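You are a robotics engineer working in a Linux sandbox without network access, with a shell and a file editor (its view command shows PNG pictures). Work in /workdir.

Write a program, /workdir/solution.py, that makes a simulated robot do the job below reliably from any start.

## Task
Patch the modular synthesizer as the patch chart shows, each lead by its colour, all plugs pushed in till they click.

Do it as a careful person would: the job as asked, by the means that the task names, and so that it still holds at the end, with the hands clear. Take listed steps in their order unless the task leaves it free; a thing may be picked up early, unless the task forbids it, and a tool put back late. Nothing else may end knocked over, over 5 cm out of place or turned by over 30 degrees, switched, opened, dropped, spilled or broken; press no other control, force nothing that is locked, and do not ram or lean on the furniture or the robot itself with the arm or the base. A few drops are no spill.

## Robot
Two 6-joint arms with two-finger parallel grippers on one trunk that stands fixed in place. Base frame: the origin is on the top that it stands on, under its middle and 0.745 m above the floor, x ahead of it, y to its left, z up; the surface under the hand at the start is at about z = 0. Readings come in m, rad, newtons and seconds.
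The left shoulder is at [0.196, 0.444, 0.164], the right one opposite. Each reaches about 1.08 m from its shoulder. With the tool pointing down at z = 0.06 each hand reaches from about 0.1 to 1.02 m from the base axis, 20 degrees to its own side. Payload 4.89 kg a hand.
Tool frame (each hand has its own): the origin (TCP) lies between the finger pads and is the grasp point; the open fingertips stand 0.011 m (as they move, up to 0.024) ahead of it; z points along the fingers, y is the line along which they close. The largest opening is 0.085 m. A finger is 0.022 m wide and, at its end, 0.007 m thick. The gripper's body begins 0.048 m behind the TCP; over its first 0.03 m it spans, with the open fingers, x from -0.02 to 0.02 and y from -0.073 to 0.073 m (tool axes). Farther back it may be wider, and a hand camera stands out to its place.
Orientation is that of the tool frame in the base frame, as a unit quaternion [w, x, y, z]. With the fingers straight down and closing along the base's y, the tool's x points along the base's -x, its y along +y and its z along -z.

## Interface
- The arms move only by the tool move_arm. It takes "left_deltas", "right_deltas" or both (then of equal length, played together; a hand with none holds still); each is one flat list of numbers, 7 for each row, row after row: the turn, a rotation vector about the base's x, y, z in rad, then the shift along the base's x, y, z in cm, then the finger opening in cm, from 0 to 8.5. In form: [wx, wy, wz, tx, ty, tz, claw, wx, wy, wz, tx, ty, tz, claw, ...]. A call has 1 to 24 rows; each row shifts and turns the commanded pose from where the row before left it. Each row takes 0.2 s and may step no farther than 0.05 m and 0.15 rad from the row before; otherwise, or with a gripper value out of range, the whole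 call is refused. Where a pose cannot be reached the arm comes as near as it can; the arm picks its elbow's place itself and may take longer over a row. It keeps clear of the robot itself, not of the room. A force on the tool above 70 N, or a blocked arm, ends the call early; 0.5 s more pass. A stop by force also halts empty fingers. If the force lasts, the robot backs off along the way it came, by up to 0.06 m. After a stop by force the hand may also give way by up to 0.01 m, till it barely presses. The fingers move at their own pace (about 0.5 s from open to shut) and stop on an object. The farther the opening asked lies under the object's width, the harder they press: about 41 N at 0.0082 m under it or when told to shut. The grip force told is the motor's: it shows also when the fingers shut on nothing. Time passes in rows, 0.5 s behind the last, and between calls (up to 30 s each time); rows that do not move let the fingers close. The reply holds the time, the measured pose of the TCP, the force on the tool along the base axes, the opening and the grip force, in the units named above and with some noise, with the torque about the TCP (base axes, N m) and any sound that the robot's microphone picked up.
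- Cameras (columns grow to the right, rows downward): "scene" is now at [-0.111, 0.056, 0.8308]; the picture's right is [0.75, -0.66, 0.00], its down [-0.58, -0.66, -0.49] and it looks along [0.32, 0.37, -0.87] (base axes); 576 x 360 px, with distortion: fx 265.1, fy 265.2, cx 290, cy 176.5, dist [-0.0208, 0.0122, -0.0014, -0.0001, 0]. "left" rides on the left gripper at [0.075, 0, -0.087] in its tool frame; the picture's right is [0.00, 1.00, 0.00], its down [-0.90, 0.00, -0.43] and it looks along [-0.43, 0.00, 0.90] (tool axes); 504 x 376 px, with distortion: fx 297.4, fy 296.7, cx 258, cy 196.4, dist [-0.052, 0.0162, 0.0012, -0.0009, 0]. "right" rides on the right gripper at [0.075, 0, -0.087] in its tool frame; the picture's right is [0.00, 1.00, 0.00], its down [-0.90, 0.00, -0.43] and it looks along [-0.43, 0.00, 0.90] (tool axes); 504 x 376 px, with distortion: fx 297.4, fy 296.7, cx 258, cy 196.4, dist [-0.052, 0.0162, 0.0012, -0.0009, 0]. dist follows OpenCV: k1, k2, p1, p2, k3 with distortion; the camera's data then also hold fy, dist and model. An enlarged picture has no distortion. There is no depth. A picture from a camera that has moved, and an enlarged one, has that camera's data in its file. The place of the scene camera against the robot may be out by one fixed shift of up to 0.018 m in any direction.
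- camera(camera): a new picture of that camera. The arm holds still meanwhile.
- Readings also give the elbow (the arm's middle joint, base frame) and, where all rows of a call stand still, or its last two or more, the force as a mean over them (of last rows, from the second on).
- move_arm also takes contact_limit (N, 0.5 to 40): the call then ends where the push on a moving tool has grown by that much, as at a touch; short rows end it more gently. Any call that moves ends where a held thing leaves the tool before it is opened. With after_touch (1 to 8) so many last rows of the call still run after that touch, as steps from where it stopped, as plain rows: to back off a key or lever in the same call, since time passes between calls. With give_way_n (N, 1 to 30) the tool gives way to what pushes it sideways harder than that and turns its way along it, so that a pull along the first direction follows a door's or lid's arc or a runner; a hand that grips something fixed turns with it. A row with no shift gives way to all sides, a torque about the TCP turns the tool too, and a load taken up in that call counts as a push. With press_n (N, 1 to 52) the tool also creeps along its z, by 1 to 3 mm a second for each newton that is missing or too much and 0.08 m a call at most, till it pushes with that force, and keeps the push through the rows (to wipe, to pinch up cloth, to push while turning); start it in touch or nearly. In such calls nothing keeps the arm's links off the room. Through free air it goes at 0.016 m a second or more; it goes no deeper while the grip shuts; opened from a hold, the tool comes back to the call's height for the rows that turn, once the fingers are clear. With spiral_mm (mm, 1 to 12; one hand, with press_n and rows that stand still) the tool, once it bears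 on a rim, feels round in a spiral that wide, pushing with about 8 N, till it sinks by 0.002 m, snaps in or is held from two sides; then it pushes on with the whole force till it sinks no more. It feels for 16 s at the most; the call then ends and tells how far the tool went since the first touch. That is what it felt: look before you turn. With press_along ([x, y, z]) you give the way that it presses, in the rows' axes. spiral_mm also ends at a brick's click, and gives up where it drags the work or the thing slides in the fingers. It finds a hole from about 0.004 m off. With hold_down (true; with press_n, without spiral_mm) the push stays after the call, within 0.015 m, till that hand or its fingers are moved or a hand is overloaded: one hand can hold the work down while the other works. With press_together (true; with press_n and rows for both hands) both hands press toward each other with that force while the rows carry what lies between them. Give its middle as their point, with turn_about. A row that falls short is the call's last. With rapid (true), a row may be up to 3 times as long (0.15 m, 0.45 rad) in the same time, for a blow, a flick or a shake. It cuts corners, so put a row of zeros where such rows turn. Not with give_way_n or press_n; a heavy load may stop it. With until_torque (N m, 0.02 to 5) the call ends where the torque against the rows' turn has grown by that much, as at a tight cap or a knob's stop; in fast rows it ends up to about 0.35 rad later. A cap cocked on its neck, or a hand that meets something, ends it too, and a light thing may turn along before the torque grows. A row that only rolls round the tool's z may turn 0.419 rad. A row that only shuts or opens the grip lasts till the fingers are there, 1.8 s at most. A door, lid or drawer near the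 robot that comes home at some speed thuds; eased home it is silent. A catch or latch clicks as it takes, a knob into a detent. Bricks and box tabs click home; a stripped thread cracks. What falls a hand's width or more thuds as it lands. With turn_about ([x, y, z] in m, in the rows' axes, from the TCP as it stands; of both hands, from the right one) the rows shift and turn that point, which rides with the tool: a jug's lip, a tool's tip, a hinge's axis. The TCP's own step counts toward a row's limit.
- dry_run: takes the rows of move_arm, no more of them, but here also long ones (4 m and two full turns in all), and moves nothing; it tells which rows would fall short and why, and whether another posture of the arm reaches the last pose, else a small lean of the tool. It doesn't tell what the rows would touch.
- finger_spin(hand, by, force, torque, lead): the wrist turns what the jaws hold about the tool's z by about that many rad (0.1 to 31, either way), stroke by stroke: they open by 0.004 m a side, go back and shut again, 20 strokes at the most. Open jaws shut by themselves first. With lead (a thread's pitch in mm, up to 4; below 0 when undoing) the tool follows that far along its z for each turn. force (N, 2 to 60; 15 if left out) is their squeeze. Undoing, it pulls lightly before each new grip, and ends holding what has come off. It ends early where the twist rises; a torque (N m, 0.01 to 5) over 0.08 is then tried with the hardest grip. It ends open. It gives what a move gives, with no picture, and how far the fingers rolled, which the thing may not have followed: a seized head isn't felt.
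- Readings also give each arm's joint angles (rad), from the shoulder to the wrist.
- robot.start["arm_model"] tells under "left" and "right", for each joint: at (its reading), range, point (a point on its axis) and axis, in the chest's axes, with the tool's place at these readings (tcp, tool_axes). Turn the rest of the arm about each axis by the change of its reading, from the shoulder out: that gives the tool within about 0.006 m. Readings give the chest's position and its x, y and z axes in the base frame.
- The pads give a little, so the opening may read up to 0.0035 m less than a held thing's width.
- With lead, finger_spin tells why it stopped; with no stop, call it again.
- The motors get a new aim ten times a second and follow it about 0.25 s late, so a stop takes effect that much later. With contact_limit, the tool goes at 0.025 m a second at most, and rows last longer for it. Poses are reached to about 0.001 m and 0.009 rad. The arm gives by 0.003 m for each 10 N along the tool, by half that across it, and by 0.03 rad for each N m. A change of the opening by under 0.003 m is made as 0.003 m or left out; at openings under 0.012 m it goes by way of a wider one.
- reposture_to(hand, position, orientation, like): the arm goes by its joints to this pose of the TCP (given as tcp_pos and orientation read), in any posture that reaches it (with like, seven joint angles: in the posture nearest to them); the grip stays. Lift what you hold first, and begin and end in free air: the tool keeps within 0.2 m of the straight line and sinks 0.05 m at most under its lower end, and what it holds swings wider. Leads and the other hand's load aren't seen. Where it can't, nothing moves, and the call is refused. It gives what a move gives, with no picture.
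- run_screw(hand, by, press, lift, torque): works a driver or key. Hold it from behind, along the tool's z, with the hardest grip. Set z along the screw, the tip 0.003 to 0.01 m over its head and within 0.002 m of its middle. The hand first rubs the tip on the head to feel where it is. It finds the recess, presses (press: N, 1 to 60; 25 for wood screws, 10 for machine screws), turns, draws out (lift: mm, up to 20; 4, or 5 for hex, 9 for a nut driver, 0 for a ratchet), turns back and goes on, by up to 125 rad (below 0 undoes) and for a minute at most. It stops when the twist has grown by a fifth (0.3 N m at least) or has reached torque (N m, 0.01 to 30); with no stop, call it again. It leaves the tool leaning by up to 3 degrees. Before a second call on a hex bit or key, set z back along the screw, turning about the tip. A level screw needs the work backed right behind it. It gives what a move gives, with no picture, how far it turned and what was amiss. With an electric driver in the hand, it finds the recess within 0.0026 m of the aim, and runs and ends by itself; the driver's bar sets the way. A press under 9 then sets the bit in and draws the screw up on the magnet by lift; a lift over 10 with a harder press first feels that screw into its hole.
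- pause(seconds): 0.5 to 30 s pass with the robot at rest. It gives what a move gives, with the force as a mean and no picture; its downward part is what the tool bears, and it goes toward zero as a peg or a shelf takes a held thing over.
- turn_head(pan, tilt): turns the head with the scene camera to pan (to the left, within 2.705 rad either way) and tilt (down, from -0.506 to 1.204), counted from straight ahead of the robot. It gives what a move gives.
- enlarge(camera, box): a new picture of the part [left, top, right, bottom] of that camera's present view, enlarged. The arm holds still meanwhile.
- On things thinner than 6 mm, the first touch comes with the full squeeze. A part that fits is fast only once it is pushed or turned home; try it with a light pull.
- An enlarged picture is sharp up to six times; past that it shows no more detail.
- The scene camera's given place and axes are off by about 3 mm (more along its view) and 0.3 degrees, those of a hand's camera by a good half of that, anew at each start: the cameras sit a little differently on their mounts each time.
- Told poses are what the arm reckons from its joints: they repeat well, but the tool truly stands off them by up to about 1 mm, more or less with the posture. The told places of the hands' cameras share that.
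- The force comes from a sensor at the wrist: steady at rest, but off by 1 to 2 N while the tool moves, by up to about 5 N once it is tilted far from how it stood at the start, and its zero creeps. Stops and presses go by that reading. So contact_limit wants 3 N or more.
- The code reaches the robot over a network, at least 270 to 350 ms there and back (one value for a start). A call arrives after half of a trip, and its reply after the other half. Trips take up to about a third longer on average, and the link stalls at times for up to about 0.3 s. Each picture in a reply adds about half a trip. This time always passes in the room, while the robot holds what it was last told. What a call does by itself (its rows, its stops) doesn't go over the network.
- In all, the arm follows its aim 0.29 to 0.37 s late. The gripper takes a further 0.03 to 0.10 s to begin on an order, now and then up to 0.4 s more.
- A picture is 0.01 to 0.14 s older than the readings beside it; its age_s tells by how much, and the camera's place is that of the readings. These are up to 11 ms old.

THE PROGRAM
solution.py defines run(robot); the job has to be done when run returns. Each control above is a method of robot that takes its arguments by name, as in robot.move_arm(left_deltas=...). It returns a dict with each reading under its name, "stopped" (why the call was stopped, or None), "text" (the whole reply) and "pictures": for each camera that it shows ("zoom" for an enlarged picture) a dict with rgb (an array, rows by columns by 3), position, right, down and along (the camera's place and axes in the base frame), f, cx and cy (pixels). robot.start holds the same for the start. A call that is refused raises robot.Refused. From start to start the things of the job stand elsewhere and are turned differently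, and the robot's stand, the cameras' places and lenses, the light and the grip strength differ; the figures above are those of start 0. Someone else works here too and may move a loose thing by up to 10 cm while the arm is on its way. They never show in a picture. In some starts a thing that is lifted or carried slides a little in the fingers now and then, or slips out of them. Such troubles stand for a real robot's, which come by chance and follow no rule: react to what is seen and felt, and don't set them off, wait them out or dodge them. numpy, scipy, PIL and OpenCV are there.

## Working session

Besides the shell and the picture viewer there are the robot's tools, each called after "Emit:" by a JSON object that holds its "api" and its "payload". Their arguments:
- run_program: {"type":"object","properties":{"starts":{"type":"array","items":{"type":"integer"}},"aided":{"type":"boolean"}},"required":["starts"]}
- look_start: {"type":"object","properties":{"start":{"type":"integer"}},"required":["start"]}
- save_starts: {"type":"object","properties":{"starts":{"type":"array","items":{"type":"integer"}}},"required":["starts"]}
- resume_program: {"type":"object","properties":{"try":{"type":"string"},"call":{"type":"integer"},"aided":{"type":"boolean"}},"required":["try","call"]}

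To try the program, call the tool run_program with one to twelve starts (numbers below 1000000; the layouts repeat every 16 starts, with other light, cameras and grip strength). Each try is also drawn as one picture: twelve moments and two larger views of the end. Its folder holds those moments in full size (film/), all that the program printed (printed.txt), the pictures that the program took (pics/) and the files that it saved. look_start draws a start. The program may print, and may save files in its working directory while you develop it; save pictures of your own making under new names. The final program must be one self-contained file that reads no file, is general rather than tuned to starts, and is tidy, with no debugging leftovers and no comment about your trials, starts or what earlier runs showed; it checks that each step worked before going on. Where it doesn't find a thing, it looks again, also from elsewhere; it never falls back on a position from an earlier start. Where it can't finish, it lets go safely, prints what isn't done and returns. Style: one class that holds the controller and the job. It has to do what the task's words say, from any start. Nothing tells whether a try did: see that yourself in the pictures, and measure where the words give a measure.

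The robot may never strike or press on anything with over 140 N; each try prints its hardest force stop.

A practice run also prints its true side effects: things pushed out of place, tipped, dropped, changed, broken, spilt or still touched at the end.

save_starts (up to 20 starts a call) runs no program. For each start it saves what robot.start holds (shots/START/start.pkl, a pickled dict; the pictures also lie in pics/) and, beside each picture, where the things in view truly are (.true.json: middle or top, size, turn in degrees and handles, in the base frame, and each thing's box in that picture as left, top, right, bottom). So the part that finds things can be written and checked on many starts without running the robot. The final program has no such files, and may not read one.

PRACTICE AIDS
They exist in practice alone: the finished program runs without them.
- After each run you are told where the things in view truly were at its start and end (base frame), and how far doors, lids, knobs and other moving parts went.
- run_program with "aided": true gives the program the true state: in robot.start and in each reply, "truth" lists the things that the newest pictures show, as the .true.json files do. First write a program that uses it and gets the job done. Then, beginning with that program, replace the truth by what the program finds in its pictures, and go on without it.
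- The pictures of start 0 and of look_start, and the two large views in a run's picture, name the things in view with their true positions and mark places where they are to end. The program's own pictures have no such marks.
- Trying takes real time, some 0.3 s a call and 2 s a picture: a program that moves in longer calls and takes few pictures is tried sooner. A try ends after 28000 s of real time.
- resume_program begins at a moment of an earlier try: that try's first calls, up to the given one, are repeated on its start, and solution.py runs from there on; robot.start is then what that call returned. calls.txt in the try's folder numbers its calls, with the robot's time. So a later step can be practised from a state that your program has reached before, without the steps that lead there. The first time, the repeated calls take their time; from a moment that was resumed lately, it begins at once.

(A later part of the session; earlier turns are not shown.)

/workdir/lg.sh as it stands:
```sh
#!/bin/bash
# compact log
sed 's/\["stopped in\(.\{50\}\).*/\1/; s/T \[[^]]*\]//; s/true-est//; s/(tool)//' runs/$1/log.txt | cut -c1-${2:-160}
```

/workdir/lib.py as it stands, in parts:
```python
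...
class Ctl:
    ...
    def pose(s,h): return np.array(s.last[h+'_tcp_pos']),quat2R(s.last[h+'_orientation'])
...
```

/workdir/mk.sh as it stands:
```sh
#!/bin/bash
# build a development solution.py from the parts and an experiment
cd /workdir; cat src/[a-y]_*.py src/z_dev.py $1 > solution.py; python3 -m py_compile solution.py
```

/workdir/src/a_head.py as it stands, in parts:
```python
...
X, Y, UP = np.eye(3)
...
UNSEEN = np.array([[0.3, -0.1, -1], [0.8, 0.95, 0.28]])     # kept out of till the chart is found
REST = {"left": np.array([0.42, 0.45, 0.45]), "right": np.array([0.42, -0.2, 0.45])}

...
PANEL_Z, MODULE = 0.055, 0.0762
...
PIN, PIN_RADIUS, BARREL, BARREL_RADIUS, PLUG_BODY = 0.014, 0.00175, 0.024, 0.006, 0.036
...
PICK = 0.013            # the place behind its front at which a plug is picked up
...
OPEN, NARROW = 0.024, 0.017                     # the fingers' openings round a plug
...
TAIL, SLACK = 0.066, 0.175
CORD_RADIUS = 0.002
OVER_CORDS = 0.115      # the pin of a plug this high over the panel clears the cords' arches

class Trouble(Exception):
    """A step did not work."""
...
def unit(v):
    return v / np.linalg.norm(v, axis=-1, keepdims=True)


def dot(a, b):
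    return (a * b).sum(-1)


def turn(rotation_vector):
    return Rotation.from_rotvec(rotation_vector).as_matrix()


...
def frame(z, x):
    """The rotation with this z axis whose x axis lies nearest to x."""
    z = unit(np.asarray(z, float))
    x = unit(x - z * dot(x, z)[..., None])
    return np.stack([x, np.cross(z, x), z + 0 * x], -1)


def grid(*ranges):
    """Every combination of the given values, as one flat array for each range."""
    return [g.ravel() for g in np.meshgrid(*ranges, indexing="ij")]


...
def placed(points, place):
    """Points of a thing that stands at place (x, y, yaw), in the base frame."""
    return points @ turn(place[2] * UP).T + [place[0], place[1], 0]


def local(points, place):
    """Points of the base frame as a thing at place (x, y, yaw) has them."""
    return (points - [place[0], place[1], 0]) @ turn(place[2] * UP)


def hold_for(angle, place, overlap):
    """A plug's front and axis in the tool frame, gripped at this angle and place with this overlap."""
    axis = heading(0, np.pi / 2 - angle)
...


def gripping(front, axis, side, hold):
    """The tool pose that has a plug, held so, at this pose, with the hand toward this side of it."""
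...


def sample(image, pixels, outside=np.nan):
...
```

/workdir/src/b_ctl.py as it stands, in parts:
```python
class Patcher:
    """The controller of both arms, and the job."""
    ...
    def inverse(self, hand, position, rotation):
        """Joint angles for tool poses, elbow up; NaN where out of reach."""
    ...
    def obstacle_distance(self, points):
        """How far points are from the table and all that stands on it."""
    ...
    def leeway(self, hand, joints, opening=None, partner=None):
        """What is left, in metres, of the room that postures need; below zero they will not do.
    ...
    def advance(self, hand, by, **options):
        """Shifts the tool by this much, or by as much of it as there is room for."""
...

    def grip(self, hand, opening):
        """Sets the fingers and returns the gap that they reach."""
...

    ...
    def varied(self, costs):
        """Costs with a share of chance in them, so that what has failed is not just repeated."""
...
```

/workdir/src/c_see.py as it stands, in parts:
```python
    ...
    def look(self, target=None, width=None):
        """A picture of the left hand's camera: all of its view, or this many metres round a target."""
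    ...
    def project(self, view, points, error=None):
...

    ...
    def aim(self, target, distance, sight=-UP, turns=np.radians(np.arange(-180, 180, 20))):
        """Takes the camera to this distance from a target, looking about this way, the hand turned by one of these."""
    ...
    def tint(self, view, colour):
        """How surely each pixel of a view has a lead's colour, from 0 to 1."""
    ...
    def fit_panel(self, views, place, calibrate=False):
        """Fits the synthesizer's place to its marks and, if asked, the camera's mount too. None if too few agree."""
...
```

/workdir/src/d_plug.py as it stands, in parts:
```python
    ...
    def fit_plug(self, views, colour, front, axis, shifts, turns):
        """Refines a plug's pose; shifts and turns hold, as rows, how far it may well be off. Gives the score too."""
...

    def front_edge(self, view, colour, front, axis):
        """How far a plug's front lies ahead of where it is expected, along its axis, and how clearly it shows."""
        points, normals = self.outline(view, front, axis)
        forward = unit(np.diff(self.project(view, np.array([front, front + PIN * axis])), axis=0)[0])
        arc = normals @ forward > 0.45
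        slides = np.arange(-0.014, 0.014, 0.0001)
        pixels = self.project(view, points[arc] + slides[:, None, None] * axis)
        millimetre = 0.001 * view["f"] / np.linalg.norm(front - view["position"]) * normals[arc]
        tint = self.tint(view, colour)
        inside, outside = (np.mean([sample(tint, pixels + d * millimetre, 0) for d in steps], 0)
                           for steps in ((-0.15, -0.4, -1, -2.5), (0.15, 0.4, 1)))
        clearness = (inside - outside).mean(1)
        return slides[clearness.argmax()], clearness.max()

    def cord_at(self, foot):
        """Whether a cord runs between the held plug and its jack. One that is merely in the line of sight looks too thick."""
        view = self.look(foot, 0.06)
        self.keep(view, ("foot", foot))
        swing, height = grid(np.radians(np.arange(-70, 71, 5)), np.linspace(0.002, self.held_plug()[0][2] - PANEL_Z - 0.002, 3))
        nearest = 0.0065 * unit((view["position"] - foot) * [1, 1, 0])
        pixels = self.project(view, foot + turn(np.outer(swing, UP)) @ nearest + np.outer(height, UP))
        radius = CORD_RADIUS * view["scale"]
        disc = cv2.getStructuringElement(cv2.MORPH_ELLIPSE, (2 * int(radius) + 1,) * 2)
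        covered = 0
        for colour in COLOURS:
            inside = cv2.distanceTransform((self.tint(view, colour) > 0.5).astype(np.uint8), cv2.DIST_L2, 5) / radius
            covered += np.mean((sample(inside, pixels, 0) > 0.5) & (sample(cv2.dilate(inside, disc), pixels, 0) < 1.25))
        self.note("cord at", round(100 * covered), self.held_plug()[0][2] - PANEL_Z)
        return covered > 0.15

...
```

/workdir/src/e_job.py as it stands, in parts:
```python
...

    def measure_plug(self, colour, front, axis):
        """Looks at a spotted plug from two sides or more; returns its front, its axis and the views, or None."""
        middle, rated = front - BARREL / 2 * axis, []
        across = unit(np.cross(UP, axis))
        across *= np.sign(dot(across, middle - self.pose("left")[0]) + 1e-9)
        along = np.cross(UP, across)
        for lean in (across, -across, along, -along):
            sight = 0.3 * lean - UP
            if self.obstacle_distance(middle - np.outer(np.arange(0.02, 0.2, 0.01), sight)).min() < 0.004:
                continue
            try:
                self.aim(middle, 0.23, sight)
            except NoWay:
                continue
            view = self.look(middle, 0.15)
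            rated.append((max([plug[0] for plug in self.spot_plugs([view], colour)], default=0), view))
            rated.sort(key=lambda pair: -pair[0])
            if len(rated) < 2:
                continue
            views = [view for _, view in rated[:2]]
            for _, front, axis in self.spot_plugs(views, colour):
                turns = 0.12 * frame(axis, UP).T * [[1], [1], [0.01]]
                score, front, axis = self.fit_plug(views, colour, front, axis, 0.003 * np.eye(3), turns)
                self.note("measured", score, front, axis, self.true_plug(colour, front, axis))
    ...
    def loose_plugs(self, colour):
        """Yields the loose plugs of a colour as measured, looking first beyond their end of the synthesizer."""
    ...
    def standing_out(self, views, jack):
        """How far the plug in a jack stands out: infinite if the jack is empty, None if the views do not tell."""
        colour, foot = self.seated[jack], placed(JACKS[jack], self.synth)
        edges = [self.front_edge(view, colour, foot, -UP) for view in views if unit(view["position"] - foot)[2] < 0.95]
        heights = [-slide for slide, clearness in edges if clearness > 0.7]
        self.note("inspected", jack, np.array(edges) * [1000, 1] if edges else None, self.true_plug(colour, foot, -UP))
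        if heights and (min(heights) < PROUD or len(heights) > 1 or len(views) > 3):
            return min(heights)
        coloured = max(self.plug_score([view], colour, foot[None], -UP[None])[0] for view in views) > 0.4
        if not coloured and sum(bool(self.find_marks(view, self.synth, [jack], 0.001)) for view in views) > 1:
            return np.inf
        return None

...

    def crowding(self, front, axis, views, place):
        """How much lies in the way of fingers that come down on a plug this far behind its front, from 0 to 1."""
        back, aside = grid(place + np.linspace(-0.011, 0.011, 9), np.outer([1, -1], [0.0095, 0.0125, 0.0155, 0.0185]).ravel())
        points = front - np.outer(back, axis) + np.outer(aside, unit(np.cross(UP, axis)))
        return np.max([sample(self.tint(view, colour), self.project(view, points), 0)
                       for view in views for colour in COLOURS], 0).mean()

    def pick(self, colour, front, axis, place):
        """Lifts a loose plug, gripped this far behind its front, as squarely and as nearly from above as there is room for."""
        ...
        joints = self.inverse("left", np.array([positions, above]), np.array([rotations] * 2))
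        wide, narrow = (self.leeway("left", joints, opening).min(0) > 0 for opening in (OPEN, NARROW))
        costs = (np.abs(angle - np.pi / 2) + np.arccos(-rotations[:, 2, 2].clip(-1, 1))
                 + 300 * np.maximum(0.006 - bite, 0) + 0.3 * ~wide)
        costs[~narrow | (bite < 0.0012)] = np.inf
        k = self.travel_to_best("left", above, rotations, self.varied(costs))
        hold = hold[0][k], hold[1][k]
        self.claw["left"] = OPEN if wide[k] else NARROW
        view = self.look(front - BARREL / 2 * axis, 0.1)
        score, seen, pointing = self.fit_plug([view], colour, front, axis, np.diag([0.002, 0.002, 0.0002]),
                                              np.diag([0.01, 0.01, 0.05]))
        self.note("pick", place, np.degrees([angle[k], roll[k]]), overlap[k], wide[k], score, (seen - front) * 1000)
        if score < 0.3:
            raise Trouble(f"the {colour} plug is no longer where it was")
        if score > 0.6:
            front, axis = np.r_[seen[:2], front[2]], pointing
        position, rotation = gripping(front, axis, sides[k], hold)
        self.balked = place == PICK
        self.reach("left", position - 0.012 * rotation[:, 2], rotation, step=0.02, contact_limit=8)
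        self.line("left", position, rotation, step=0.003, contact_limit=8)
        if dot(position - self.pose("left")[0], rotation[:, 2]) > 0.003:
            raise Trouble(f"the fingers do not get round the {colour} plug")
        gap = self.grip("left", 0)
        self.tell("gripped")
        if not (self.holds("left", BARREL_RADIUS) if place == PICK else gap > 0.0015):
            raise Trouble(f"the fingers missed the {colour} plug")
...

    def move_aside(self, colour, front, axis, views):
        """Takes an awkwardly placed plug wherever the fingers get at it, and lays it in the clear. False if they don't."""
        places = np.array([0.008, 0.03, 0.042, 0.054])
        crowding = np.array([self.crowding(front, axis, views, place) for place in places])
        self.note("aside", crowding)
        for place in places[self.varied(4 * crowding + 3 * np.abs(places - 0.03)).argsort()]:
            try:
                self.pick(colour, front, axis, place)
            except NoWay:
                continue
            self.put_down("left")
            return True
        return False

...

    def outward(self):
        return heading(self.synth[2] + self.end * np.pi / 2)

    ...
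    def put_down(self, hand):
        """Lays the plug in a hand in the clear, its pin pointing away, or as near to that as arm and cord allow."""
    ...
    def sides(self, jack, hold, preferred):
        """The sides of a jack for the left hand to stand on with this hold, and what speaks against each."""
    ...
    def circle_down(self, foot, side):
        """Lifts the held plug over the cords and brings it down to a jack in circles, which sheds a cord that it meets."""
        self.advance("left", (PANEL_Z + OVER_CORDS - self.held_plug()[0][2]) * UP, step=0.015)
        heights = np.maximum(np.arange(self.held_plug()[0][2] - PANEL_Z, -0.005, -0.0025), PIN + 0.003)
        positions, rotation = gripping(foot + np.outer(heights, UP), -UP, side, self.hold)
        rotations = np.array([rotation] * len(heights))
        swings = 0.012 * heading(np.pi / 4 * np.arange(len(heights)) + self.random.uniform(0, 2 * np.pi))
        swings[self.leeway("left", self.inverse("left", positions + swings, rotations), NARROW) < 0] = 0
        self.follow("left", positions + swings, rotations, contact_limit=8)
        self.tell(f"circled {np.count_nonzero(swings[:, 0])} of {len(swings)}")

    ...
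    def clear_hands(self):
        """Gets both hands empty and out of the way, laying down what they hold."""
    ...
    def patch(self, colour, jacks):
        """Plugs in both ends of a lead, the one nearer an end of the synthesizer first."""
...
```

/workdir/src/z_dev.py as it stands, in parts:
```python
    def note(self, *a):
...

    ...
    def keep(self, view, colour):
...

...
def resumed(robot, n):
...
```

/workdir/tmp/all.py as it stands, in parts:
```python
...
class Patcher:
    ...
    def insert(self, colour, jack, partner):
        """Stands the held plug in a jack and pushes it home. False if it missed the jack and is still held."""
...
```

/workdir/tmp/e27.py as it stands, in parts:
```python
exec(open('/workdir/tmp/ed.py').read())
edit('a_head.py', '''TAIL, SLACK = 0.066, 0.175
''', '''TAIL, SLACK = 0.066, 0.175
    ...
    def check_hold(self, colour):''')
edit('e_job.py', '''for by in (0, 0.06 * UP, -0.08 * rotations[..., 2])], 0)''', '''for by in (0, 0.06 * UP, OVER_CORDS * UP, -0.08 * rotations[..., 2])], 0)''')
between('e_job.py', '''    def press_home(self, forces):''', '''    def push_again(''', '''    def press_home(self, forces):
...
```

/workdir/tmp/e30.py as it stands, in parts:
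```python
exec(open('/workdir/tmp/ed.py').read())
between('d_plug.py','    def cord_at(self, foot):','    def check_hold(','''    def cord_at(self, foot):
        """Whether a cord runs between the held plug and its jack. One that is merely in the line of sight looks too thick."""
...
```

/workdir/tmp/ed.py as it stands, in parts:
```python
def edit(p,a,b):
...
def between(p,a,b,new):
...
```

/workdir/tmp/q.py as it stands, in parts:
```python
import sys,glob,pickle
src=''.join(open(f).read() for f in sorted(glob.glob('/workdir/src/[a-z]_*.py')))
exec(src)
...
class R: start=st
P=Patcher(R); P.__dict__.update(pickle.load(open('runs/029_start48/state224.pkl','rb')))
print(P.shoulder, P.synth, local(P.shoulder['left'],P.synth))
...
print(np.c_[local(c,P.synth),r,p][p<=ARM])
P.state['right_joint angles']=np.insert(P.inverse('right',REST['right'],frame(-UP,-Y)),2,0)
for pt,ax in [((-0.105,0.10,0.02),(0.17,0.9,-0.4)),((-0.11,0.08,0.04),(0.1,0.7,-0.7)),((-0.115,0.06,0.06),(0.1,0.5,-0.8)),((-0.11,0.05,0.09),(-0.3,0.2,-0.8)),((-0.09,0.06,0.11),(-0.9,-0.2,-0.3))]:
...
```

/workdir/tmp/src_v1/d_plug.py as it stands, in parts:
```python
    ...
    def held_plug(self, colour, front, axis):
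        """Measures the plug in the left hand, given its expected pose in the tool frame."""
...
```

View /workdir/tmp/m.png

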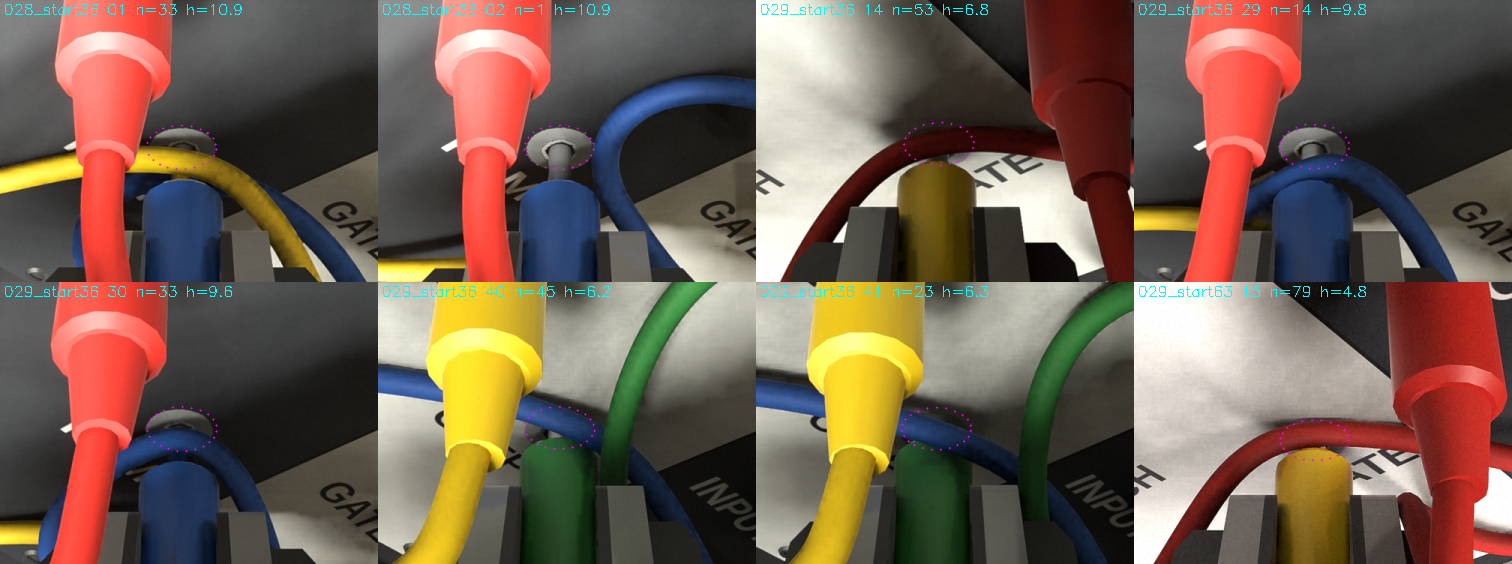

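```bash
cd /workdir && cat > tmp/e31.py <<'EOF'
exec(open('/workdir/tmp/ed.py').read())
edit('d_plug.py','return covered > 0.15','return covered > 0.08')
edit('a_head.py','"left": np.array([0.42, 0.45, 0.45])','"left": np.array([0.42, 0.2, 0.45])')
edit('e_job.py','''        self.advance("left", (PANEL_Z + OVER_CORDS - self.held_plug()[0][2]) * UP, step=0.015)
''','''        top = PANEL_Z + OVER_CORDS - 0.02 * (self.tether is None)
        self.advance("left", (top - self.held_plug()[0][2]) * UP, step=0.015)
''')
edit('e_job.py','if clearness > 0.7]','if clearness > (0.5 if abs(slide) < 0.001 else 0.7)]')
edit('d_plug.py','''    def front_edge(self,''','''    def trace_cord(self, views, colour, front, axis):
        """Follows a plug's cord through the views, as far as two of them show it: points a STRIDE apart from the sleeve on."""
        def seen(points):
            return np.array([sample(ridge, self.project(view, points), 0) for ridge, view in zip(ridges, views)])

        ridges = [gaussian_filter(self.tint(view, colour), CORD_RADIUS * view["scale"]) for view in views]
        paths, scores = (front - np.outer([PLUG_BODY - STRIDE, PLUG_BODY], axis))[None], np.zeros(1)
        for _ in range(11):
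            k = self.random.integers(len(paths), size=8000)
            bends = self.random.normal(0, 0.25, (len(k), 3))
            points = paths[k, -1] + STRIDE * unit(unit(paths[k, -1] - paths[k, -2]) + bends)
            totals = scores[k] + np.minimum(seen(points), 0.68).mean(0) - 0.2 * dot(bends, bends) - (self.obstacle_distance(points) < 0)
            best = totals.argsort()[-300:]
            paths, scores = np.concatenate([paths[k[best]], points[best, None]], 1), totals[best]
        path = paths[-1, 1:]
        return path[np.logical_and.accumulate((seen(path) > 0.4).sum(0) > 1)]

    def front_edge(self,''')
edit('a_head.py','''CORD_RADIUS = 0.002
''','''CORD_RADIUS, STRIDE = 0.002, 0.008      # a cord is traced in such strides
''')
between('e_job.py','''    def measure_plug(self''','''            rated.append(''','''    def side_views(self, middle, axis, distance, width):
        """Yields views of a place from across a plug's axis, then from along it, wherever nothing is in the way."""
        across = unit(np.cross(UP, axis))
        across *= np.sign(dot(across, middle - self.pose("left")[0]) + 1e-9)
        along = np.cross(UP, across)
        for lean in (across, -across, along, -along):
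            sight = 0.3 * lean - UP
            if self.obstacle_distance(middle - np.outer(np.arange(0.02, 0.2, 0.01), sight)).min() > 0.004:
                with suppress(NoWay):
                    self.aim(middle, distance, sight)
                    yield self.look(middle, width)

    def measure_plug(self, colour, front, axis):
        """Looks at a spotted plug from two sides or more; returns its front, its axis and the views, or None."""
        rated = []
        for view in self.side_views(front - BARREL / 2 * axis, axis, 0.23, 0.15):
''')
edit('e_job.py','''    def crowding(self, front, axis, views, place):''','''    def crowding(self, views, front, axis, place):''')
between('e_job.py','''        view = self.look(front - BARREL / 2 * axis, 0.1)
''','''        position, rotation = gripping(front, axis, sides[k], hold)
''','''        self.note("pick", place, np.degrees([angle[k], roll[k]]), overlap[k], wide[k])
        if place < PLUG_BODY:
            view = self.look(front - BARREL / 2 * axis, 0.1)
            score, seen, pointing = self.fit_plug([view], colour, front, axis, np.diag([0.002, 0.002, 0.0002]),
                                                  np.diag([0.01, 0.01, 0.05]))
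            self.note("   seen", score, (seen - front) * 1000)
            if score < 0.3:
                raise Trouble(f"the {colour} plug is no longer where it was")
            if score > 0.6:
                front, axis = np.r_[seen[:2], front[2]], pointing
''')
between('e_job.py','''    def move_aside(self''','''    def outward(self''','''    def move_aside(self, colour, front, axis):
        """Takes an awkwardly placed plug, or its cord, wherever the fingers get at it, and lays it in the clear.

        False if they get at it nowhere.
        """
        middle = front - 0.05 * axis
        middle[2] = np.clip(middle[2], 0.02, 0.08)
        views = list(self.side_views(middle, axis, 0.28, 0.25))
        if not views:
            return False
        cord = self.trace_cord(views, colour, front, axis)
        self.keep(views[0], ("cord", views, colour, front, axis, cord))
        grips = [(front, axis, 0.008), (front, axis, 0.03)]
        for k in range(1, len(cord) - 1):
            onward, place = unit(cord[k - 1] - cord[k + 1]), PLUG_BODY + k * STRIDE
            grips.append((cord[k] + place * onward, onward, place))
        costs = np.array([4 * self.crowding(views, *grip) + 5 * abs(grip[2] - 0.03) for grip in grips])
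        self.note("aside", len(views), costs.round(2), local(cord, self.synth) * 1000)
        for k in self.varied(costs).argsort():
            try:
                self.pick(colour, *grips[k])
            except NoWay:
                continue
            self.put_down("left")
            return True
        return False

    def fetch(self, colour, moves=0):
        """Finds a loose plug of a colour and picks it up by its barrel; moves counts how often it was laid aside for that."""
        for front, axis, views in self.loose_plugs(colour):
            awkward = not moves and (self.balked or self.crowding(views, front, axis, PICK) > 0.05)
            if awkward and self.move_aside(colour, front, axis):
                return self.fetch(colour, moves + 1)
            with suppress(NoWay):
                return self.pick(colour, front, axis, PICK)
            if moves < 2 and not awkward and self.move_aside(colour, front, axis):
                return self.fetch(colour, moves + 1)
        raise Trouble(f"no {colour} plug is found within reach")

''')
EOF
python3 tmp/e31.py; cat > exp8.py <<'EOF'
CASES=[('029_start48',224,'yellow',[1,6]),('029_start63',449,'green',[7,10]),('029_start57',0,'blue',[4,9])][:2]
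def run(robot):
    def t(c): return abs(float([l for l in open(f'/workdir/runs/{c[0]}/log.txt') if l.strip().endswith(f'call {c[1]}')][0][1:].split(']')[0])-robot.start['time'])
    r,call,colour,jacks=min(CASES,key=t)
    c=resumed(robot,int(r.split('start')[1])); c.__dict__.update(pickle.load(open(f'/workdir/runs/{r}/state{call}.pkl','rb')))
    c.save=lambda:None
    try: c.patch(colour,jacks); c.clear_hands()
    except Capped: print('CAPPED',c.seated)
EOF
sed -i 's/^CAP = 5/CAP = 3/' src/z_dev.py; ./mk.sh exp8.py; grep -n "suppress(NoWay)" -A3 src/e_job.py | grep -n yield
```

```text
3:8-                yield self.look()
18:74-                    yield self.look(middle, width)
```

Emit:
{"api": "save_starts", "payload": {"starts": [48,63]}}

```text
shots/48: start.pkl, pics/000_scene.true.json, pics/000_right.true.json, pics/000_left.true.json
shots/63: start.pkl, pics/000_scene.true.json, pics/000_right.true.json, pics/000_left.true.json
```

Emit:
{"api": "resume_program", "payload": {"try": "029_start48", "call": 224, "aided": true}}

```text
start 48: the program ran to its end; ended at 1331 s after 586 calls; force stops 0; side effects: none; picture: runs/031_start48/film.png
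truly, at the start (base frame, m): red synthesizer lead middle [0.126, 0.633, 0.003]; red jack plug middle [0.132, 0.729, 0.006], turned 162.0 degrees; red jack plug middle [0.181, 0.712, 0.006], turned -19.0 degrees; yellow synthesizer lead middle [0.337, 0.588, 0.002]; yellow jack plug middle [0.33, 0.675, 0.006], turned 164.0 degrees; yellow jack plug middle [0.38, 0.66, 0.006], turned -17.0 degrees; blue synthesizer lead middle [0.199, 0.242, 0.002]; blue jack plug middle [0.142, 0.174, 0.006], turned 173.0 degrees; blue jack plug middle [0.193, 0.167, 0.006], turned 172.0 degrees; green synthesizer lead middle [0.363, 0.263, 0.003]; green jack plug middle [0.376, 0.166, 0.006], turned 24.0 degrees; green jack plug middle [0.423, 0.188, 0.006], turned 22.0 degrees; longest diffuser block middle [0.315, -0.125, 0.048], turned -90.0 degrees; medium diffuser block middle [0.39, -0.2, 0.026], turned -90.0 degrees; long diffuser block middle [0.24, -0.125, 0.037], turned -90.0 degrees; medium diffuser block middle [0.315, -0.2, 0.026], turned -90.0 degrees
truly, at the end (base frame, m): red synthesizer lead middle [0.239, 0.511, 0.089]; red jack plug middle [0.274, 0.47, 0.066], turned -152.0 degrees; red jack plug middle [0.287, 0.545, 0.066], turned -168.0 degrees; yellow synthesizer lead middle [0.248, 0.483, 0.108]; yellow jack plug middle [0.261, 0.395, 0.066], turned -178.0 degrees; yellow jack plug middle [0.259, 0.511, 0.066], turned -147.0 degrees; blue synthesizer lead middle [0.199, 0.242, 0.002]; blue jack plug middle [0.142, 0.174, 0.006], turned 173.0 degrees; blue jack plug middle [0.193, 0.167, 0.006], turned 172.0 degrees; green synthesizer lead middle [0.363, 0.263, 0.003]; green jack plug middle [0.376, 0.166, 0.006], turned 24.0 degrees; green jack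 plug middle [0.423, 0.188, 0.006], turned 22.0 degrees; long diffuser block middle [0.39, -0.275, 0.037], turned -90.0 degrees; longest diffuser block middle [0.315, -0.125, 0.048], turned -90.0 degrees; medium diffuser block middle [0.39, -0.2, 0.026], turned -90.0 degrees; medium diffuser block middle [0.315, -0.2, 0.026], turned -90.0 degrees
Setback: no yellow plug is found within reach.
Setback: no yellow plug is found within reach.
Setback: no yellow plug is found within reach.
```

```bash
cd /workdir && ./lg.sh 031_start48 330 | grep -v "panel\|legend" | head -90; ls runs/031_start48 | head -40
```

```text
[431] ===== yellow 6
[444] spotted [(0.6, [0.191, 0.552, 0.006])]
[450] measured 0.9698 [0.2047 0.5824 0.0058] [ 0.3469  0.9242 -0.1597] ('', [0.1, 0.8, -0.5], 'tilt', 82, 81)
[463] aside 4 [1.01 0.45 1.22 1.74 1.8  2.11 1.72 1.58 1.15 0.78 0.51 0.43] [[-98.87, 120.91, 11.53], [-99.18, 112.96, 12.38], [-100.41, 105.07, 11.95], [-102.62, 97.49, 10.64], [-106.22, 90.59, 8.81], [-109.88, 83.79, 6.7], [-113.77, 77.0, 5.05], [-117.21, 69.79, 4.61], [-119.65, 62.23, 5.51], [-121.24, 54.85, 8.17], [-121.12, 
[480] spotted [(0.78, [0.206, 0.58, 0.006])]
[487] measured 1.0 [0.2046 0.5824 0.0064] [ 0.347   0.9255 -0.1516] ('', [0.2, 0.7, -1.0], 'tilt', 82, 81)
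[500] aside 4 [0.97 0.53 1.12 1.71 1.72 2.09 1.82 1.64 1.24 0.79 0.54 0.43] [[-98.96, 120.92, 11.81], [-99.53, 112.98, 12.61], [-100.51, 105.07, 11.95], [-103.09, 97.56, 11.03], [-106.43, 90.69, 8.64], [-109.64, 83.91, 5.86], [-114.16, 77.73, 3.54], [-117.3, 70.38, 3.2], [-119.95, 62.84, 3.58], [-121.45, 55.15, 5.18], [-121.61, 
[516] spotted [(0.65, [0.209, 0.538, 0.061]), (0.64, [0.217, 0.447, 0.061])]
[522] measured 0.7717 [0.2047 0.5812 0.0056] [ 0.346   0.9256 -0.1536] ('', [0.1, 2.0, -0.3], 'tilt', 82, 81)
[535] aside 4 [1.05 0.33 1.08 1.9  1.75 2.21 1.84 1.48 0.95 0.74 0.52 0.43] [[-98.62, 119.69, 11.13], [-99.66, 111.78, 11.7], [-100.25, 103.84, 12.52], [-103.07, 96.67, 10.37], [-106.63, 89.93, 7.94], [-110.48, 83.29, 5.68], [-114.42, 76.45, 4.38], [-117.37, 69.02, 4.37], [-120.09, 61.49, 4.41], [-120.92, 53.97, 7.01], [-120.63,
[556] measured 0.6021 [0.2641 0.4961 0.0966] [ 0.237  -0.6651  0.7082] ('', [-2.5, 7.6, -22.8], 'tilt', 0, 135)
[560] spotted []
[564] spotted [(0.96, [0.205, 0.581, 0.006]), (0.64, [0.222, 0.436, 0.061]), (0.62, [0.242, 0.445, 0.061])]
[570] measured 1.0 [0.2046 0.582  0.0055] [ 0.3468  0.9263 -0.1471] ('', [0.3, 1.2, -0.1], 'tilt', 82, 82)
[583] aside 4 [1.08 0.45 1.12 1.75 1.77 2.1  1.68 1.53 1.18 0.79 0.53 0.43] [[-98.92, 120.44, 10.79], [-99.47, 112.47, 11.22], [-100.05, 104.53, 11.95], [-102.67, 97.08, 10.66], [-106.28, 90.38, 8.19], [-110.35, 83.82, 6.07], [-114.32, 77.03, 4.67], [-117.76, 69.84, 3.95], [-119.96, 62.19, 4.72], [-120.98, 54.64, 7.18], [-121.13
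[612] spotted []
[612] TROUBLE no yellow plug is found within reach
[620] ===== yellow 6
[628] spotted [(0.57, [0.211, 0.56, 0.061])]
[635] measured 0.8 [0.2044 0.5806 0.0056] [ 0.3447  0.9265 -0.1506] ('', [0.4, 2.6, -0.2], 'tilt', 82, 81)
[648] aside 4 [0.96 0.44 1.23 1.96 1.9  2.24 1.86 1.53 1.06 0.79 0.52 0.43] [[-98.25, 119.2, 10.97], [-98.98, 111.28, 11.84], [-100.12, 103.37, 11.98], [-103.07, 96.18, 10.09], [-106.28, 89.37, 7.37], [-110.03, 83.32, 3.73], [-114.14, 76.6, 2.34], [-117.68, 69.42, 2.37], [-119.66, 61.95, 4.43], [-120.49, 54.38, 6.9], [-120.57, 4
[665] spotted [(0.79, [0.206, 0.58, 0.006]), (0.58, [0.262, 0.453, 0.061]), (0.58, [0.202, 0.423, 0.061])]
[671] measured 1.0 [0.2048 0.5825 0.0062] [ 0.3467  0.9241 -0.1607] ('', [0.0, 0.7, -1.0], 'tilt', 82, 81)
[684] aside 4 [0.8  0.44 1.07 1.74 1.74 1.97 1.57 1.5  1.21 0.83 0.6  0.43] [[-98.25, 121.21, 12.0], [-98.53, 113.22, 11.68], [-99.69, 105.32, 11.18], [-102.14, 97.89, 9.52], [-105.77, 91.13, 7.25], [-109.25, 84.17, 5.37], [-113.35, 77.3, 5.63], [-117.01, 70.27, 4.55], [-119.18, 62.58, 4.87], [-120.33, 54.95, 7.0], [-121.21, 47.
[716] spotted [(0.64, [0.215, 0.569, 0.061]), (0.62, [0.205, 0.445, 0.061])]
[722] measured 0.7851 [0.2038 0.5793 0.006 ] [ 0.3461  0.9335 -0.0941] ('', [1.0, 4.0, -0.0], 'tilt', 82, 85)
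[734] aside 4 [0.86 0.65 1.27 1.84 1.97 1.73 1.77 1.21 0.83 0.59 0.44 0.43] [[-98.55, 117.53, 9.37], [-99.35, 109.57, 9.52], [-101.45, 101.87, 9.01], [-103.72, 94.21, 8.6], [-107.69, 87.4, 7.23], [-111.53, 80.65, 5.3], [-115.25, 73.74, 3.76], [-118.34, 66.4, 4.55], [-120.0, 58.73, 6.1], [-120.68, 51.27, 8.9], [-120.7, 44.16, 12.
[759] spotted []
[763] spotted [(0.93, [0.205, 0.582, 0.006]), (0.64, [0.194, 0.442, 0.061])]
[769] measured 0.9974 [0.2042 0.5806 0.0059] [ 0.3449  0.9326 -0.1065] ('', [0.6, 2.6, -0.1], 'tilt', 82, 84)
[782] aside 4 [1.09 0.55 1.18 1.87 1.93 1.95 1.78 1.4  0.97 0.6  0.5  0.43] [[-98.4, 118.95, 9.78], [-99.17, 110.99, 9.93], [-100.65, 103.13, 9.86], [-103.09, 95.62, 8.59], [-106.81, 88.86, 6.48], [-110.88, 82.44, 3.96], [-114.61, 75.43, 3.06], [-117.89, 68.13, 3.21], [-120.2, 60.67, 4.93], [-120.59, 52.93, 6.92], [-120.66, 45.9
[802] spotted [(0.65, [0.21, 0.547, 0.061])]
[808] measured 0.7924 [0.2047 0.5815 0.0058] [ 0.3439  0.9262 -0.1547] ('', [0.1, 1.7, -0.5], 'tilt', 82, 81)
[821] aside 4 [0.95 0.32 1.1  1.83 1.64 2.11 1.77 1.58 1.02 0.74 0.5  0.43] [[-98.05, 120.17, 11.41], [-98.92, 112.22, 11.3], [-100.11, 104.31, 11.11], [-102.82, 97.08, 9.02], [-106.11, 90.13, 6.8], [-109.54, 83.17, 4.85], [-113.67, 76.38, 3.96], [-117.66, 69.45, 3.84], [-119.49, 61.76, 5.11], [-120.85, 54.08, 6.89], [-120.86, 4
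[821] TROUBLE no yellow plug is found within reach
[840] ===== yellow 6
[848] spotted [(0.63, [0.218, 0.592, 0.061]), (0.56, [0.239, 0.457, 0.061])]
[854] measured 0.7819 [0.2046 0.5812 0.0063] [ 0.3466  0.9266 -0.1457] ('', [0.2, 2.0, -0.9], 'tilt', 82, 82)
[867] aside 4 [0.92 0.4  1.13 1.87 1.76 2.17 1.8  1.51 1.   0.72 0.5  0.43] [[-98.4, 119.94, 11.54], [-98.95, 111.97, 11.88], [-100.25, 104.1, 11.26], [-102.87, 96.83, 9.21], [-106.58, 90.07, 7.05], [-110.08, 83.34, 4.51], [-113.77, 76.49, 2.67], [-117.27, 69.31, 3.13], [-119.82, 61.88, 4.69], [-121.05, 54.36, 7.12], [-120.54, 4
[888] spotted [(0.94, [0.205, 0.58, 0.006]), (0.57, [0.242, 0.417, 0.061])]
[894] measured 0.9999 [0.204  0.5814 0.0093] [ 0.3388  0.9408 -0.0146] ('', [0.7, 2.0, -2.4], 'tilt', 82, 89)
[907] aside 4 [0.87 0.47 1.09 1.85 1.63 2.08 1.76 1.42 0.92 0.59 0.47 0.43] [[-98.64, 119.52, 9.79], [-99.36, 111.56, 9.55], [-100.83, 103.7, 9.24], [-103.09, 96.09, 8.25], [-106.38, 89.06, 6.3], [-110.41, 82.33, 4.74], [-114.38, 75.41, 4.14], [-118.05, 68.32, 4.54], [-120.24, 60.71, 5.71], [-120.71, 53.08, 8.05], [-120.03, 46.1
[928] spotted [(0.62, [0.209, 0.539, 0.061]), (0.58, [0.19, 0.443, 0.061])]
[935] measured 0.77 [0.2048 0.5817 0.0057] [ 0.3477  0.9263 -0.1449] ('', [0.0, 1.5, -0.3], 'tilt', 82, 82)
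[949] aside 4 [0.97 0.44 1.14 1.89 1.75 2.17 1.67 1.58 1.11 0.75 0.54 0.43] [[-98.3, 120.42, 10.89], [-99.22, 112.47, 11.01], [-100.17, 104.53, 11.26], [-103.02, 97.13, 10.19], [-106.05, 90.5, 6.92], [-109.83, 83.98, 4.21], [-113.72, 77.15, 2.73], [-116.92, 69.87, 1.87], [-119.95, 62.48, 2.31], [-121.33, 55.02, 4.85], [-121.1, 4
[976] spotted []
[980] spotted [(0.95, [0.205, 0.583, 0.006]), (0.6, [0.153, 0.467, 0.006]), (0.61, [0.255, 0.468, 0.061]), (0.61, [0.236, 0.441, 0.061]), (0.54, [0.264, 0.483, 0.061])]
[986] measured 1.0 [0.2046 0.5823 0.0079] [ 0.3473  0.9232 -0.1643] ('', [0.3, 0.8, -2.7], 'tilt', 82, 81)
[998] aside 4 [0.83 0.45 1.07 1.54 1.7  2.08 1.72 1.54 1.12 0.75 0.56 0.43] [[-98.64, 121.11, 13.79], [-98.63, 113.13, 13.24], [-99.79, 105.25, 12.47], [-102.29, 97.95, 10.35], [-105.97, 91.01, 8.86], [-109.68, 84.26, 6.72], [-113.52, 77.38, 5.28], [-117.21, 70.5, 3.56], [-119.68, 63.09, 5.32], [-120.1, 55.73, 8.41], [-120.44, 4
[1025] spotted [(0.69, [0.211, 0.545, 0.061]), (0.57, [0.253, 0.54, 0.061])]
[1031] measured 0.7792 [0.2034 0.582  0.0285] [0.3132 0.7555 0.5755] ('', [1.0, 1.3, -15.2], 'tilt', 83, 125)
[1044] aside 4 [0.62 0.6  0.77 1.18 1.3  1.4  1.07 0.91 0.63 0.46 0.39 0.43] [[-99.56, 126.77, 7.8], [-101.22, 120.11, 3.7], [-103.37, 112.41, 3.94], [-105.95, 104.88, 4.72], [-109.65, 97.8, 4.17], [-113.73, 90.94, 3.76], [-118.66, 84.66, 3.22], [-123.49, 78.3, 3.7], [-126.89, 71.12, 4.67], [-128.43, 63.51, 6.58], [-128.49, 55.8
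[1060] TROUBLE no yellow plug is found within reach
[1069] ===== yellow 6
[1076] spotted [(0.61, [0.201, 0.578, 0.006]), (0.53, [0.237, 0.464, 0.061])]
[1082] measured 0.9996 [0.2062 0.5847 0.0053] [ 0.4331  0.8749 -0.2166] ('', [-0.4, -0.1, -0.7], 'tilt', 83, 77)
[1095] aside 4 [0.54 1.1  0.86 1.33 1.28 1.38 0.96 0.68 0.53 0.35 0.39 0.43] [[-100.55, 125.01, 13.1], [-101.78, 117.14, 13.87], [-103.72, 109.58, 12.11], [-106.68, 102.89, 8.88], [-110.55, 96.32, 6.46], [-114.95, 89.95, 4.45], [-119.63, 83.6, 3.08], [-124.27, 77.1, 3.48], [-127.13, 69.63, 3.83], [-128.91, 61.94, 5.09], [-128.98
[1121] spotted [(0.91, [0.207, 0.581, 0.006]), (0.58, [0.183, 0.448, 0.061]), (0.51, [0.147, 0.496, 0.006])]
[1127] measured 0.9985 [0.2054 0.5836 0.0062] [ 0.4275  0.8985 -0.0995] ('', [0.3, 1.3, -0.3], 'tilt', 83, 84)
[1139] aside 4 [0.82 0.85 0.96 1.29 1.36 1.1  0.81 0.71 0.31 0.35 0.39 0.43] [[-100.77, 123.01, 9.78], [-102.35, 115.18, 9.45], [-104.62, 107.55, 8.62], [-107.9, 100.45, 6.95], [-112.27, 93.83, 5.95], [-116.9, 87.32, 5.41], [-121.65, 81.0, 4.22], [-125.34, 74.21, 2.15], [-128.4, 66.81, 2.07], [-129.27, 59.12, 4.07], [-128.97, 51
[1167] spotted [(0.63, [0.166, 0.478, 0.006]), (0.53, [0.216, 0.49, 0.061]), (0.55, [0.239, 0.616, 0.006])]
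[1186] measured 0.8889 [0.2298 0.6161 0.0061] [ 0.6898  0.7114 -0.1343] ('', [-0.2, 0.7, -0.6], 'tilt', 83, 82)
[1199] aside 4 [0.11 0.   0.07 0.11 0.15 0.19 0.23 0.27 0.31 0.35 0.39 0.43] [[-92.96, 164.24, 10.92], [-96.9, 157.28, 10.84], [-101.28, 150.7, 9.61], [-106.73, 145.09, 7.93], [-112.5, 139.82, 6.22], [-119.06, 135.36, 5.15], [-125.77, 131.14, 4.14], [-132.4, 126.73, 3.3], [-137.25, 120.49, 4.53], [-140.61, 113.49, 6.45], [-143.1
[1214] pick 0.008 [98.  0.] 0.0005 False
[1214]    seen 1.0 [0.5123 0.4273 0.04  ]
[1222] gripped [0.2301 0.6164 0.0311] F [-0.6, 0.4, 2.9]  gap 0.0109 34.1 []
[1230] put down [0.326  0.7132 0.0338] [0.0046 0.3064 0.0338]
[1236] spotted [(0.81, [0.291, 0.615, 0.006]), (0.61, [0.22, 0.474, 0.061]), (0.54, [0.253, 0.478, 0.061]), (0.54, [0.168, 0.442, 0.006])]
[1242] measured 0.9987 [0.2918 0.6179 0.0059] [ 0.8862  0.4344 -0.1613] ('', [1.0, 0.9, 0.3], 'tilt', 81, 81)
[1247] pick 0.013 [98.  0.] 0.0035 False
[1247]    seen 1.0 [1.5591 0.7965 0.0555]
[1254] gripped [0.2878 0.6153 0.0281] F [-0.3, -0.1, 0.4]  gap 0.0116 34.0 []
[1262] vise [0.34 0.53 0.21] [ 0.3213 -0.8827  0.3429]
[1266] held 0.1 0.8847 ('', [-0.6, -0.2, 0.3], 'tilt', 110, 110)
[1272] vise [0.3506 0.5056 0.2196] F [-1.3, -3.7, -1.3]  gap 0.0037 29.7 []
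[1278] in vise 1.0 [ 0.9322  0.499  -0.1066] [-0.0925  0.0161 -0.    ] ('', [-0.4, 0.2, -0.7], 'tilt', 110, 110)
[1282] regripped [0.3281 0.5632 0.2061] F [1.9, 0.1, 3.0]  gap 0.0116 33.2 []
[1285] held 1.0 0.9213 ('', [-0.2, 0.2, -0.3], 'tilt', 110, 110)
[1298] side -42.0
[1298] held 0.4 0.824 ('', [0.1, 0.1, -0.2], 'tilt', 1, 0)
[1302] held 0.4 0.8642 ('', [0.1, 0.3, -0.0], 'tilt', 1, 0)
[1303] hover [0.2613 0.3946 0.055 ] ('', [0.7, 0.4, 0.0], 'tilt', 1, 0)
[1306] entered [0.2667 0.3906 0.1014] F [-1.6, 0.0, 0.5]  gap 0.0116 34.0  row 9 (left hand): the force on the tool changed 
[1312] pressed 12 {'spiral_mm': 4} [0.2659 0.3904 0.0881] F [-0.1, 0.3, 1.4]  gap 0.0116 33.5 ['the left tool went since the first touch: [-0.0006, -0.0002, -0.0131]', 'heard: snap', 'stopped in row 7 (left hand): it sank and bears again, or is held from two sides; the commanded pose is now the measured one']
[1314] pressed 25 {} [0.2663 0.3903 0.0881] F [-7.9, 0.4, 24.2]  gap 0.0116 33.7 []
[1316] pressed 4 {} [0.266  0.3904 0.0881] F [-2.1, 0.3, 4.0]  gap 0.0116 33.9 []
calls.txt
film
film.png
held01.pkl
held02.pkl
held03.pkl
held04.pkl
held05.pkl
held06.pkl
held07.pkl
held08.pkl
held09.pkl
held10.pkl
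held11.pkl
held12.pkl
held13.pkl
held14.pkl
held15.pkl
held16.pkl
held17.pkl
held18.pkl
held19.pkl
held20.pkl
held21.pkl
log.txt
pics
printed.txt
solution.py
```

```bash
cd /workdir && cat > tmp/tr.py <<'EOF'
import sys,glob,pickle,time
src=''.join(open(f).read() for f in sorted(glob.glob('/workdir/src/[a-z]_*.py'))).replace('for _ in range(11):','for _ in range(36):')
exec(src)
st=pickle.load(open('/workdir/shots/48/start.pkl','rb'))
class R: start=st
P=Patcher(R); P.__dict__.update(pickle.load(open('runs/029_start48/state224.pkl','rb')))
P.state['right_joint angles']=np.insert(P.inverse('right',REST['right'],frame(-UP,-Y)),2,0)
c,v,p,h,e,w,t=pickle.load(open(sys.argv[1],'rb'))
_,views,colour,front,axis,cord=c
t0=time.time(); cord=P.trace_cord(views,colour,front,axis); print(time.time()-t0)
for k in range(1,len(cord)-1):
    ax=unit(cord[k-1]-cord[k+1]); place=0.05; front=cord[k]+place*ax
    angle, roll, overlap = grid(np.radians([90, 82, 74, 66, 58, 50, 98, 106,114,122,130]),np.radians([0, 5, -5, 10, -10, 15, -15, 20, -20, 30, -30, 45, -45, 90, -90, 135, -135, 180]),(0.008,0.0035))
    hold = hold_for(angle, place, overlap)
    sides = turn(roll[:, None] * ax) @ frame(ax, UP)[:, 0]
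    positions, rotations = gripping(front, ax, sides, hold)
    above = positions - 0.07 * rotations[..., 2]
    joints = P.inverse("left", np.array([positions, above]), np.array([rotations] * 2))
    wd=P.leeway('left',joints,NARROW).min(0)
    print(round(PLUG_BODY+k*STRIDE,3),(local(cord[k],P.synth)*1000).round(),(wd>0).sum(),wd.max().round(4), np.degrees([angle[wd.argmax()],roll[wd.argmax()]]))
ims=[]
for v in views:
    im=v['rgb'].copy()
    for q in P.project(v,cord): cv2.circle(im,q.round().astype(int).tolist(),2,(255,0,255),-1)
    ims.append(im)
cv2.imwrite('/workdir/tmp/m.png',np.vstack([np.hstack(ims[:2]),np.hstack(ims[2:])])[...,::-1])
EOF
python3 tmp/tr.py runs/031_start48/held01.pkl
```

```text
0.3469681739807129
0.044 [-98. 112.  12.] 0 -0.0059 [122. -45.]
0.052 [-100.  105.   12.] 0 -0.0052 [122. -45.]
0.06 [-102.   97.   11.] 0 -0.0048 [130. -30.]
0.068 [-106.   90.    9.] 0 -0.0063 [130. -30.]
0.076 [-109.   83.    7.] 0 -0.0083 [130. -30.]
0.084 [-113.   77.    5.] 0 -0.0096 [130. -20.]
0.092 [-117.   70.    3.] 0 -0.0107 [130. -15.]
0.1 [-119.   62.    3.] 0 -0.0123 [122. -20.]
0.108 [-121.   55.    5.] 0 -0.0114 [122. -15.]
0.116 [-121.   47.    8.] 0 -0.0176 [114.   0.]
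0.124 [-120.   41.   13.] 0 -0.0211 [90. 15.]
0.132 [-119.   35.   19.] 0 -0.0194 [74. 30.]
0.14 [-116.   32.   26.] 0 -0.0201 [66. 45.]
0.148 [-113.   29.   32.] 0 -0.0266 [82. 45.]
0.156 [-109.   28.   39.] 0 -0.027 [50. 90.]
0.164 [-104.   27.   46.] 0 -0.0162 [50. 90.]
0.172 [-100.   27.   52.] 0 -0.0141 [50. 90.]
0.18 [-96.  28.  59.] 0 -0.0107 [66. 90.]
0.188 [-93.  28.  66.] 0 -0.0097 [50. 90.]
0.196 [-88.  27.  73.] 0 -0.0058 [50. 90.]
0.204 [-83.  27.  79.] 0 -0.0047 [50. 90.]
0.212 [-78.  25.  85.] 2 0.0013 [ 50. -90.]
0.22 [-72.  25.  90.] 4 0.0113 [ 50. -90.]
0.228 [-66.  27.  96.] 5 0.01 [ 50. -90.]
0.236 [-61.  29. 101.] 5 0.0072 [ 50. -90.]
0.244 [-54.  32. 105.] 16 0.0359 [ 50. -45.]
0.252 [-49.  37. 109.] 36 0.0304 [ 50. -30.]
0.26 [-45.  43. 112.] 62 0.0265 [ 50. -10.]
0.268 [-42.  50. 114.] 98 0.0251 [114. -30.]
0.276 [-40.  58. 114.] 124 0.0237 [114. -30.]
0.284 [-37.  65. 113.] 165 0.0218 [82.  5.]
0.292 [-35.  72. 109.] 192 0.0188 [130. -30.]
0.3 [-33.  78. 105.] 207 0.0119 [130. -30.]
0.308 [-31.  84. 100.] 202 0.0055 [74. 30.]
0.316 [-29.  90.  95.] 15 0.0012 [130. -15.]
```

View /workdir/tmp/m.png

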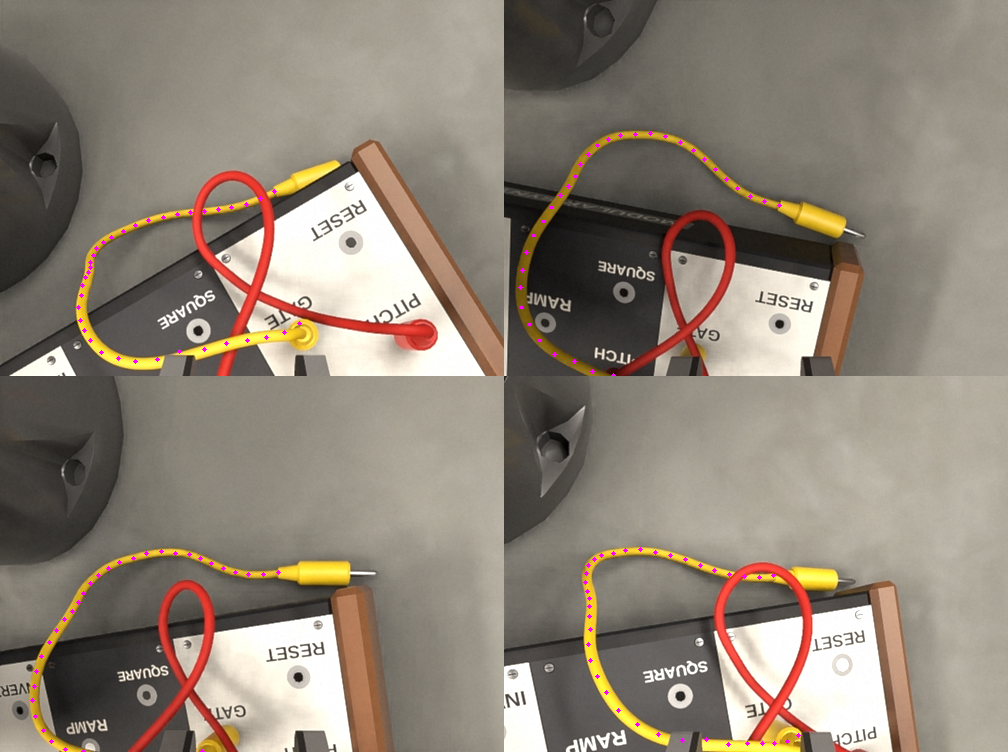

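```bash
cd /workdir && cat > tmp/cs.py <<'EOF'
import sys,glob,pickle,time
src=''.join(open(f).read() for f in sorted(glob.glob('/workdir/src/[a-z]_*.py')))
exec(src)
st=pickle.load(open('/workdir/shots/48/start.pkl','rb'))
class R: start=st
P=Patcher(R); P.__dict__.update(pickle.load(open('runs/029_start48/state224.pkl','rb')))
c,v,p,h,e,w,t=pickle.load(open('runs/031_start48/held01.pkl','rb'))
_,views,colour,front,axis,cord=c
place=P.fit_panel(views,P.synth)
ims=[]
for v in views[1:3]:
    im=cv2.resize((255*(v['rgb']/255)**0.55).astype(np.uint8),None,fx=3,fy=3,interpolation=cv2.INTER_CUBIC)
    def L(a,b,col):
        for q in P.project(v,placed(np.linspace(a,b,40),place)): cv2.circle(im,(q*3+1).round().astype(int).tolist(),1,col,-1)
    for z,col in((0,(0,255,0)),(0.055,(255,0,255))):
        L([-0.079,0,z],[-0.079,0.153,z],col); L([-0.085,0.153,z],[-0.085,0.166,z],col); L([-0.085,0.166,z],[0,0.166,z],col);L([-0.085,0.153,z],[0,0.153,z],col)
    ims.append(im[450:950,300:1250])
cv2.imwrite('/workdir/tmp/m.png',np.vstack(ims)[...,::-1])
EOF
python3 tmp/cs.py; grep -h -A8 '"modular synthesizer"' shots/*/pics/000_scene.true.json | head -0; python3 -c "
import json,glob
for f in sorted(glob.glob('/workdir/shots/*/pics/*.true.json')):
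    d=json.load(open(f)); d=d if isinstance(d,list) else d.get('things',d)
    for t in d:
        if t['name']=='modular synthesizer': print(t); raise SystemExit
"
```

```text
[0] panel [ 266.7738  412.8801 -176.3681] 9 10 0.2679
{'name': 'modular synthesizer', 'centre': [0.288, 0.407, 0.034], 'size': [0.332, 0.17, 0.067], 'yaw': -91.0, 'tilt': 0, 'foot_top_z': [0.0, 0.067], 'box': [11, -4, 324, 151]}
```

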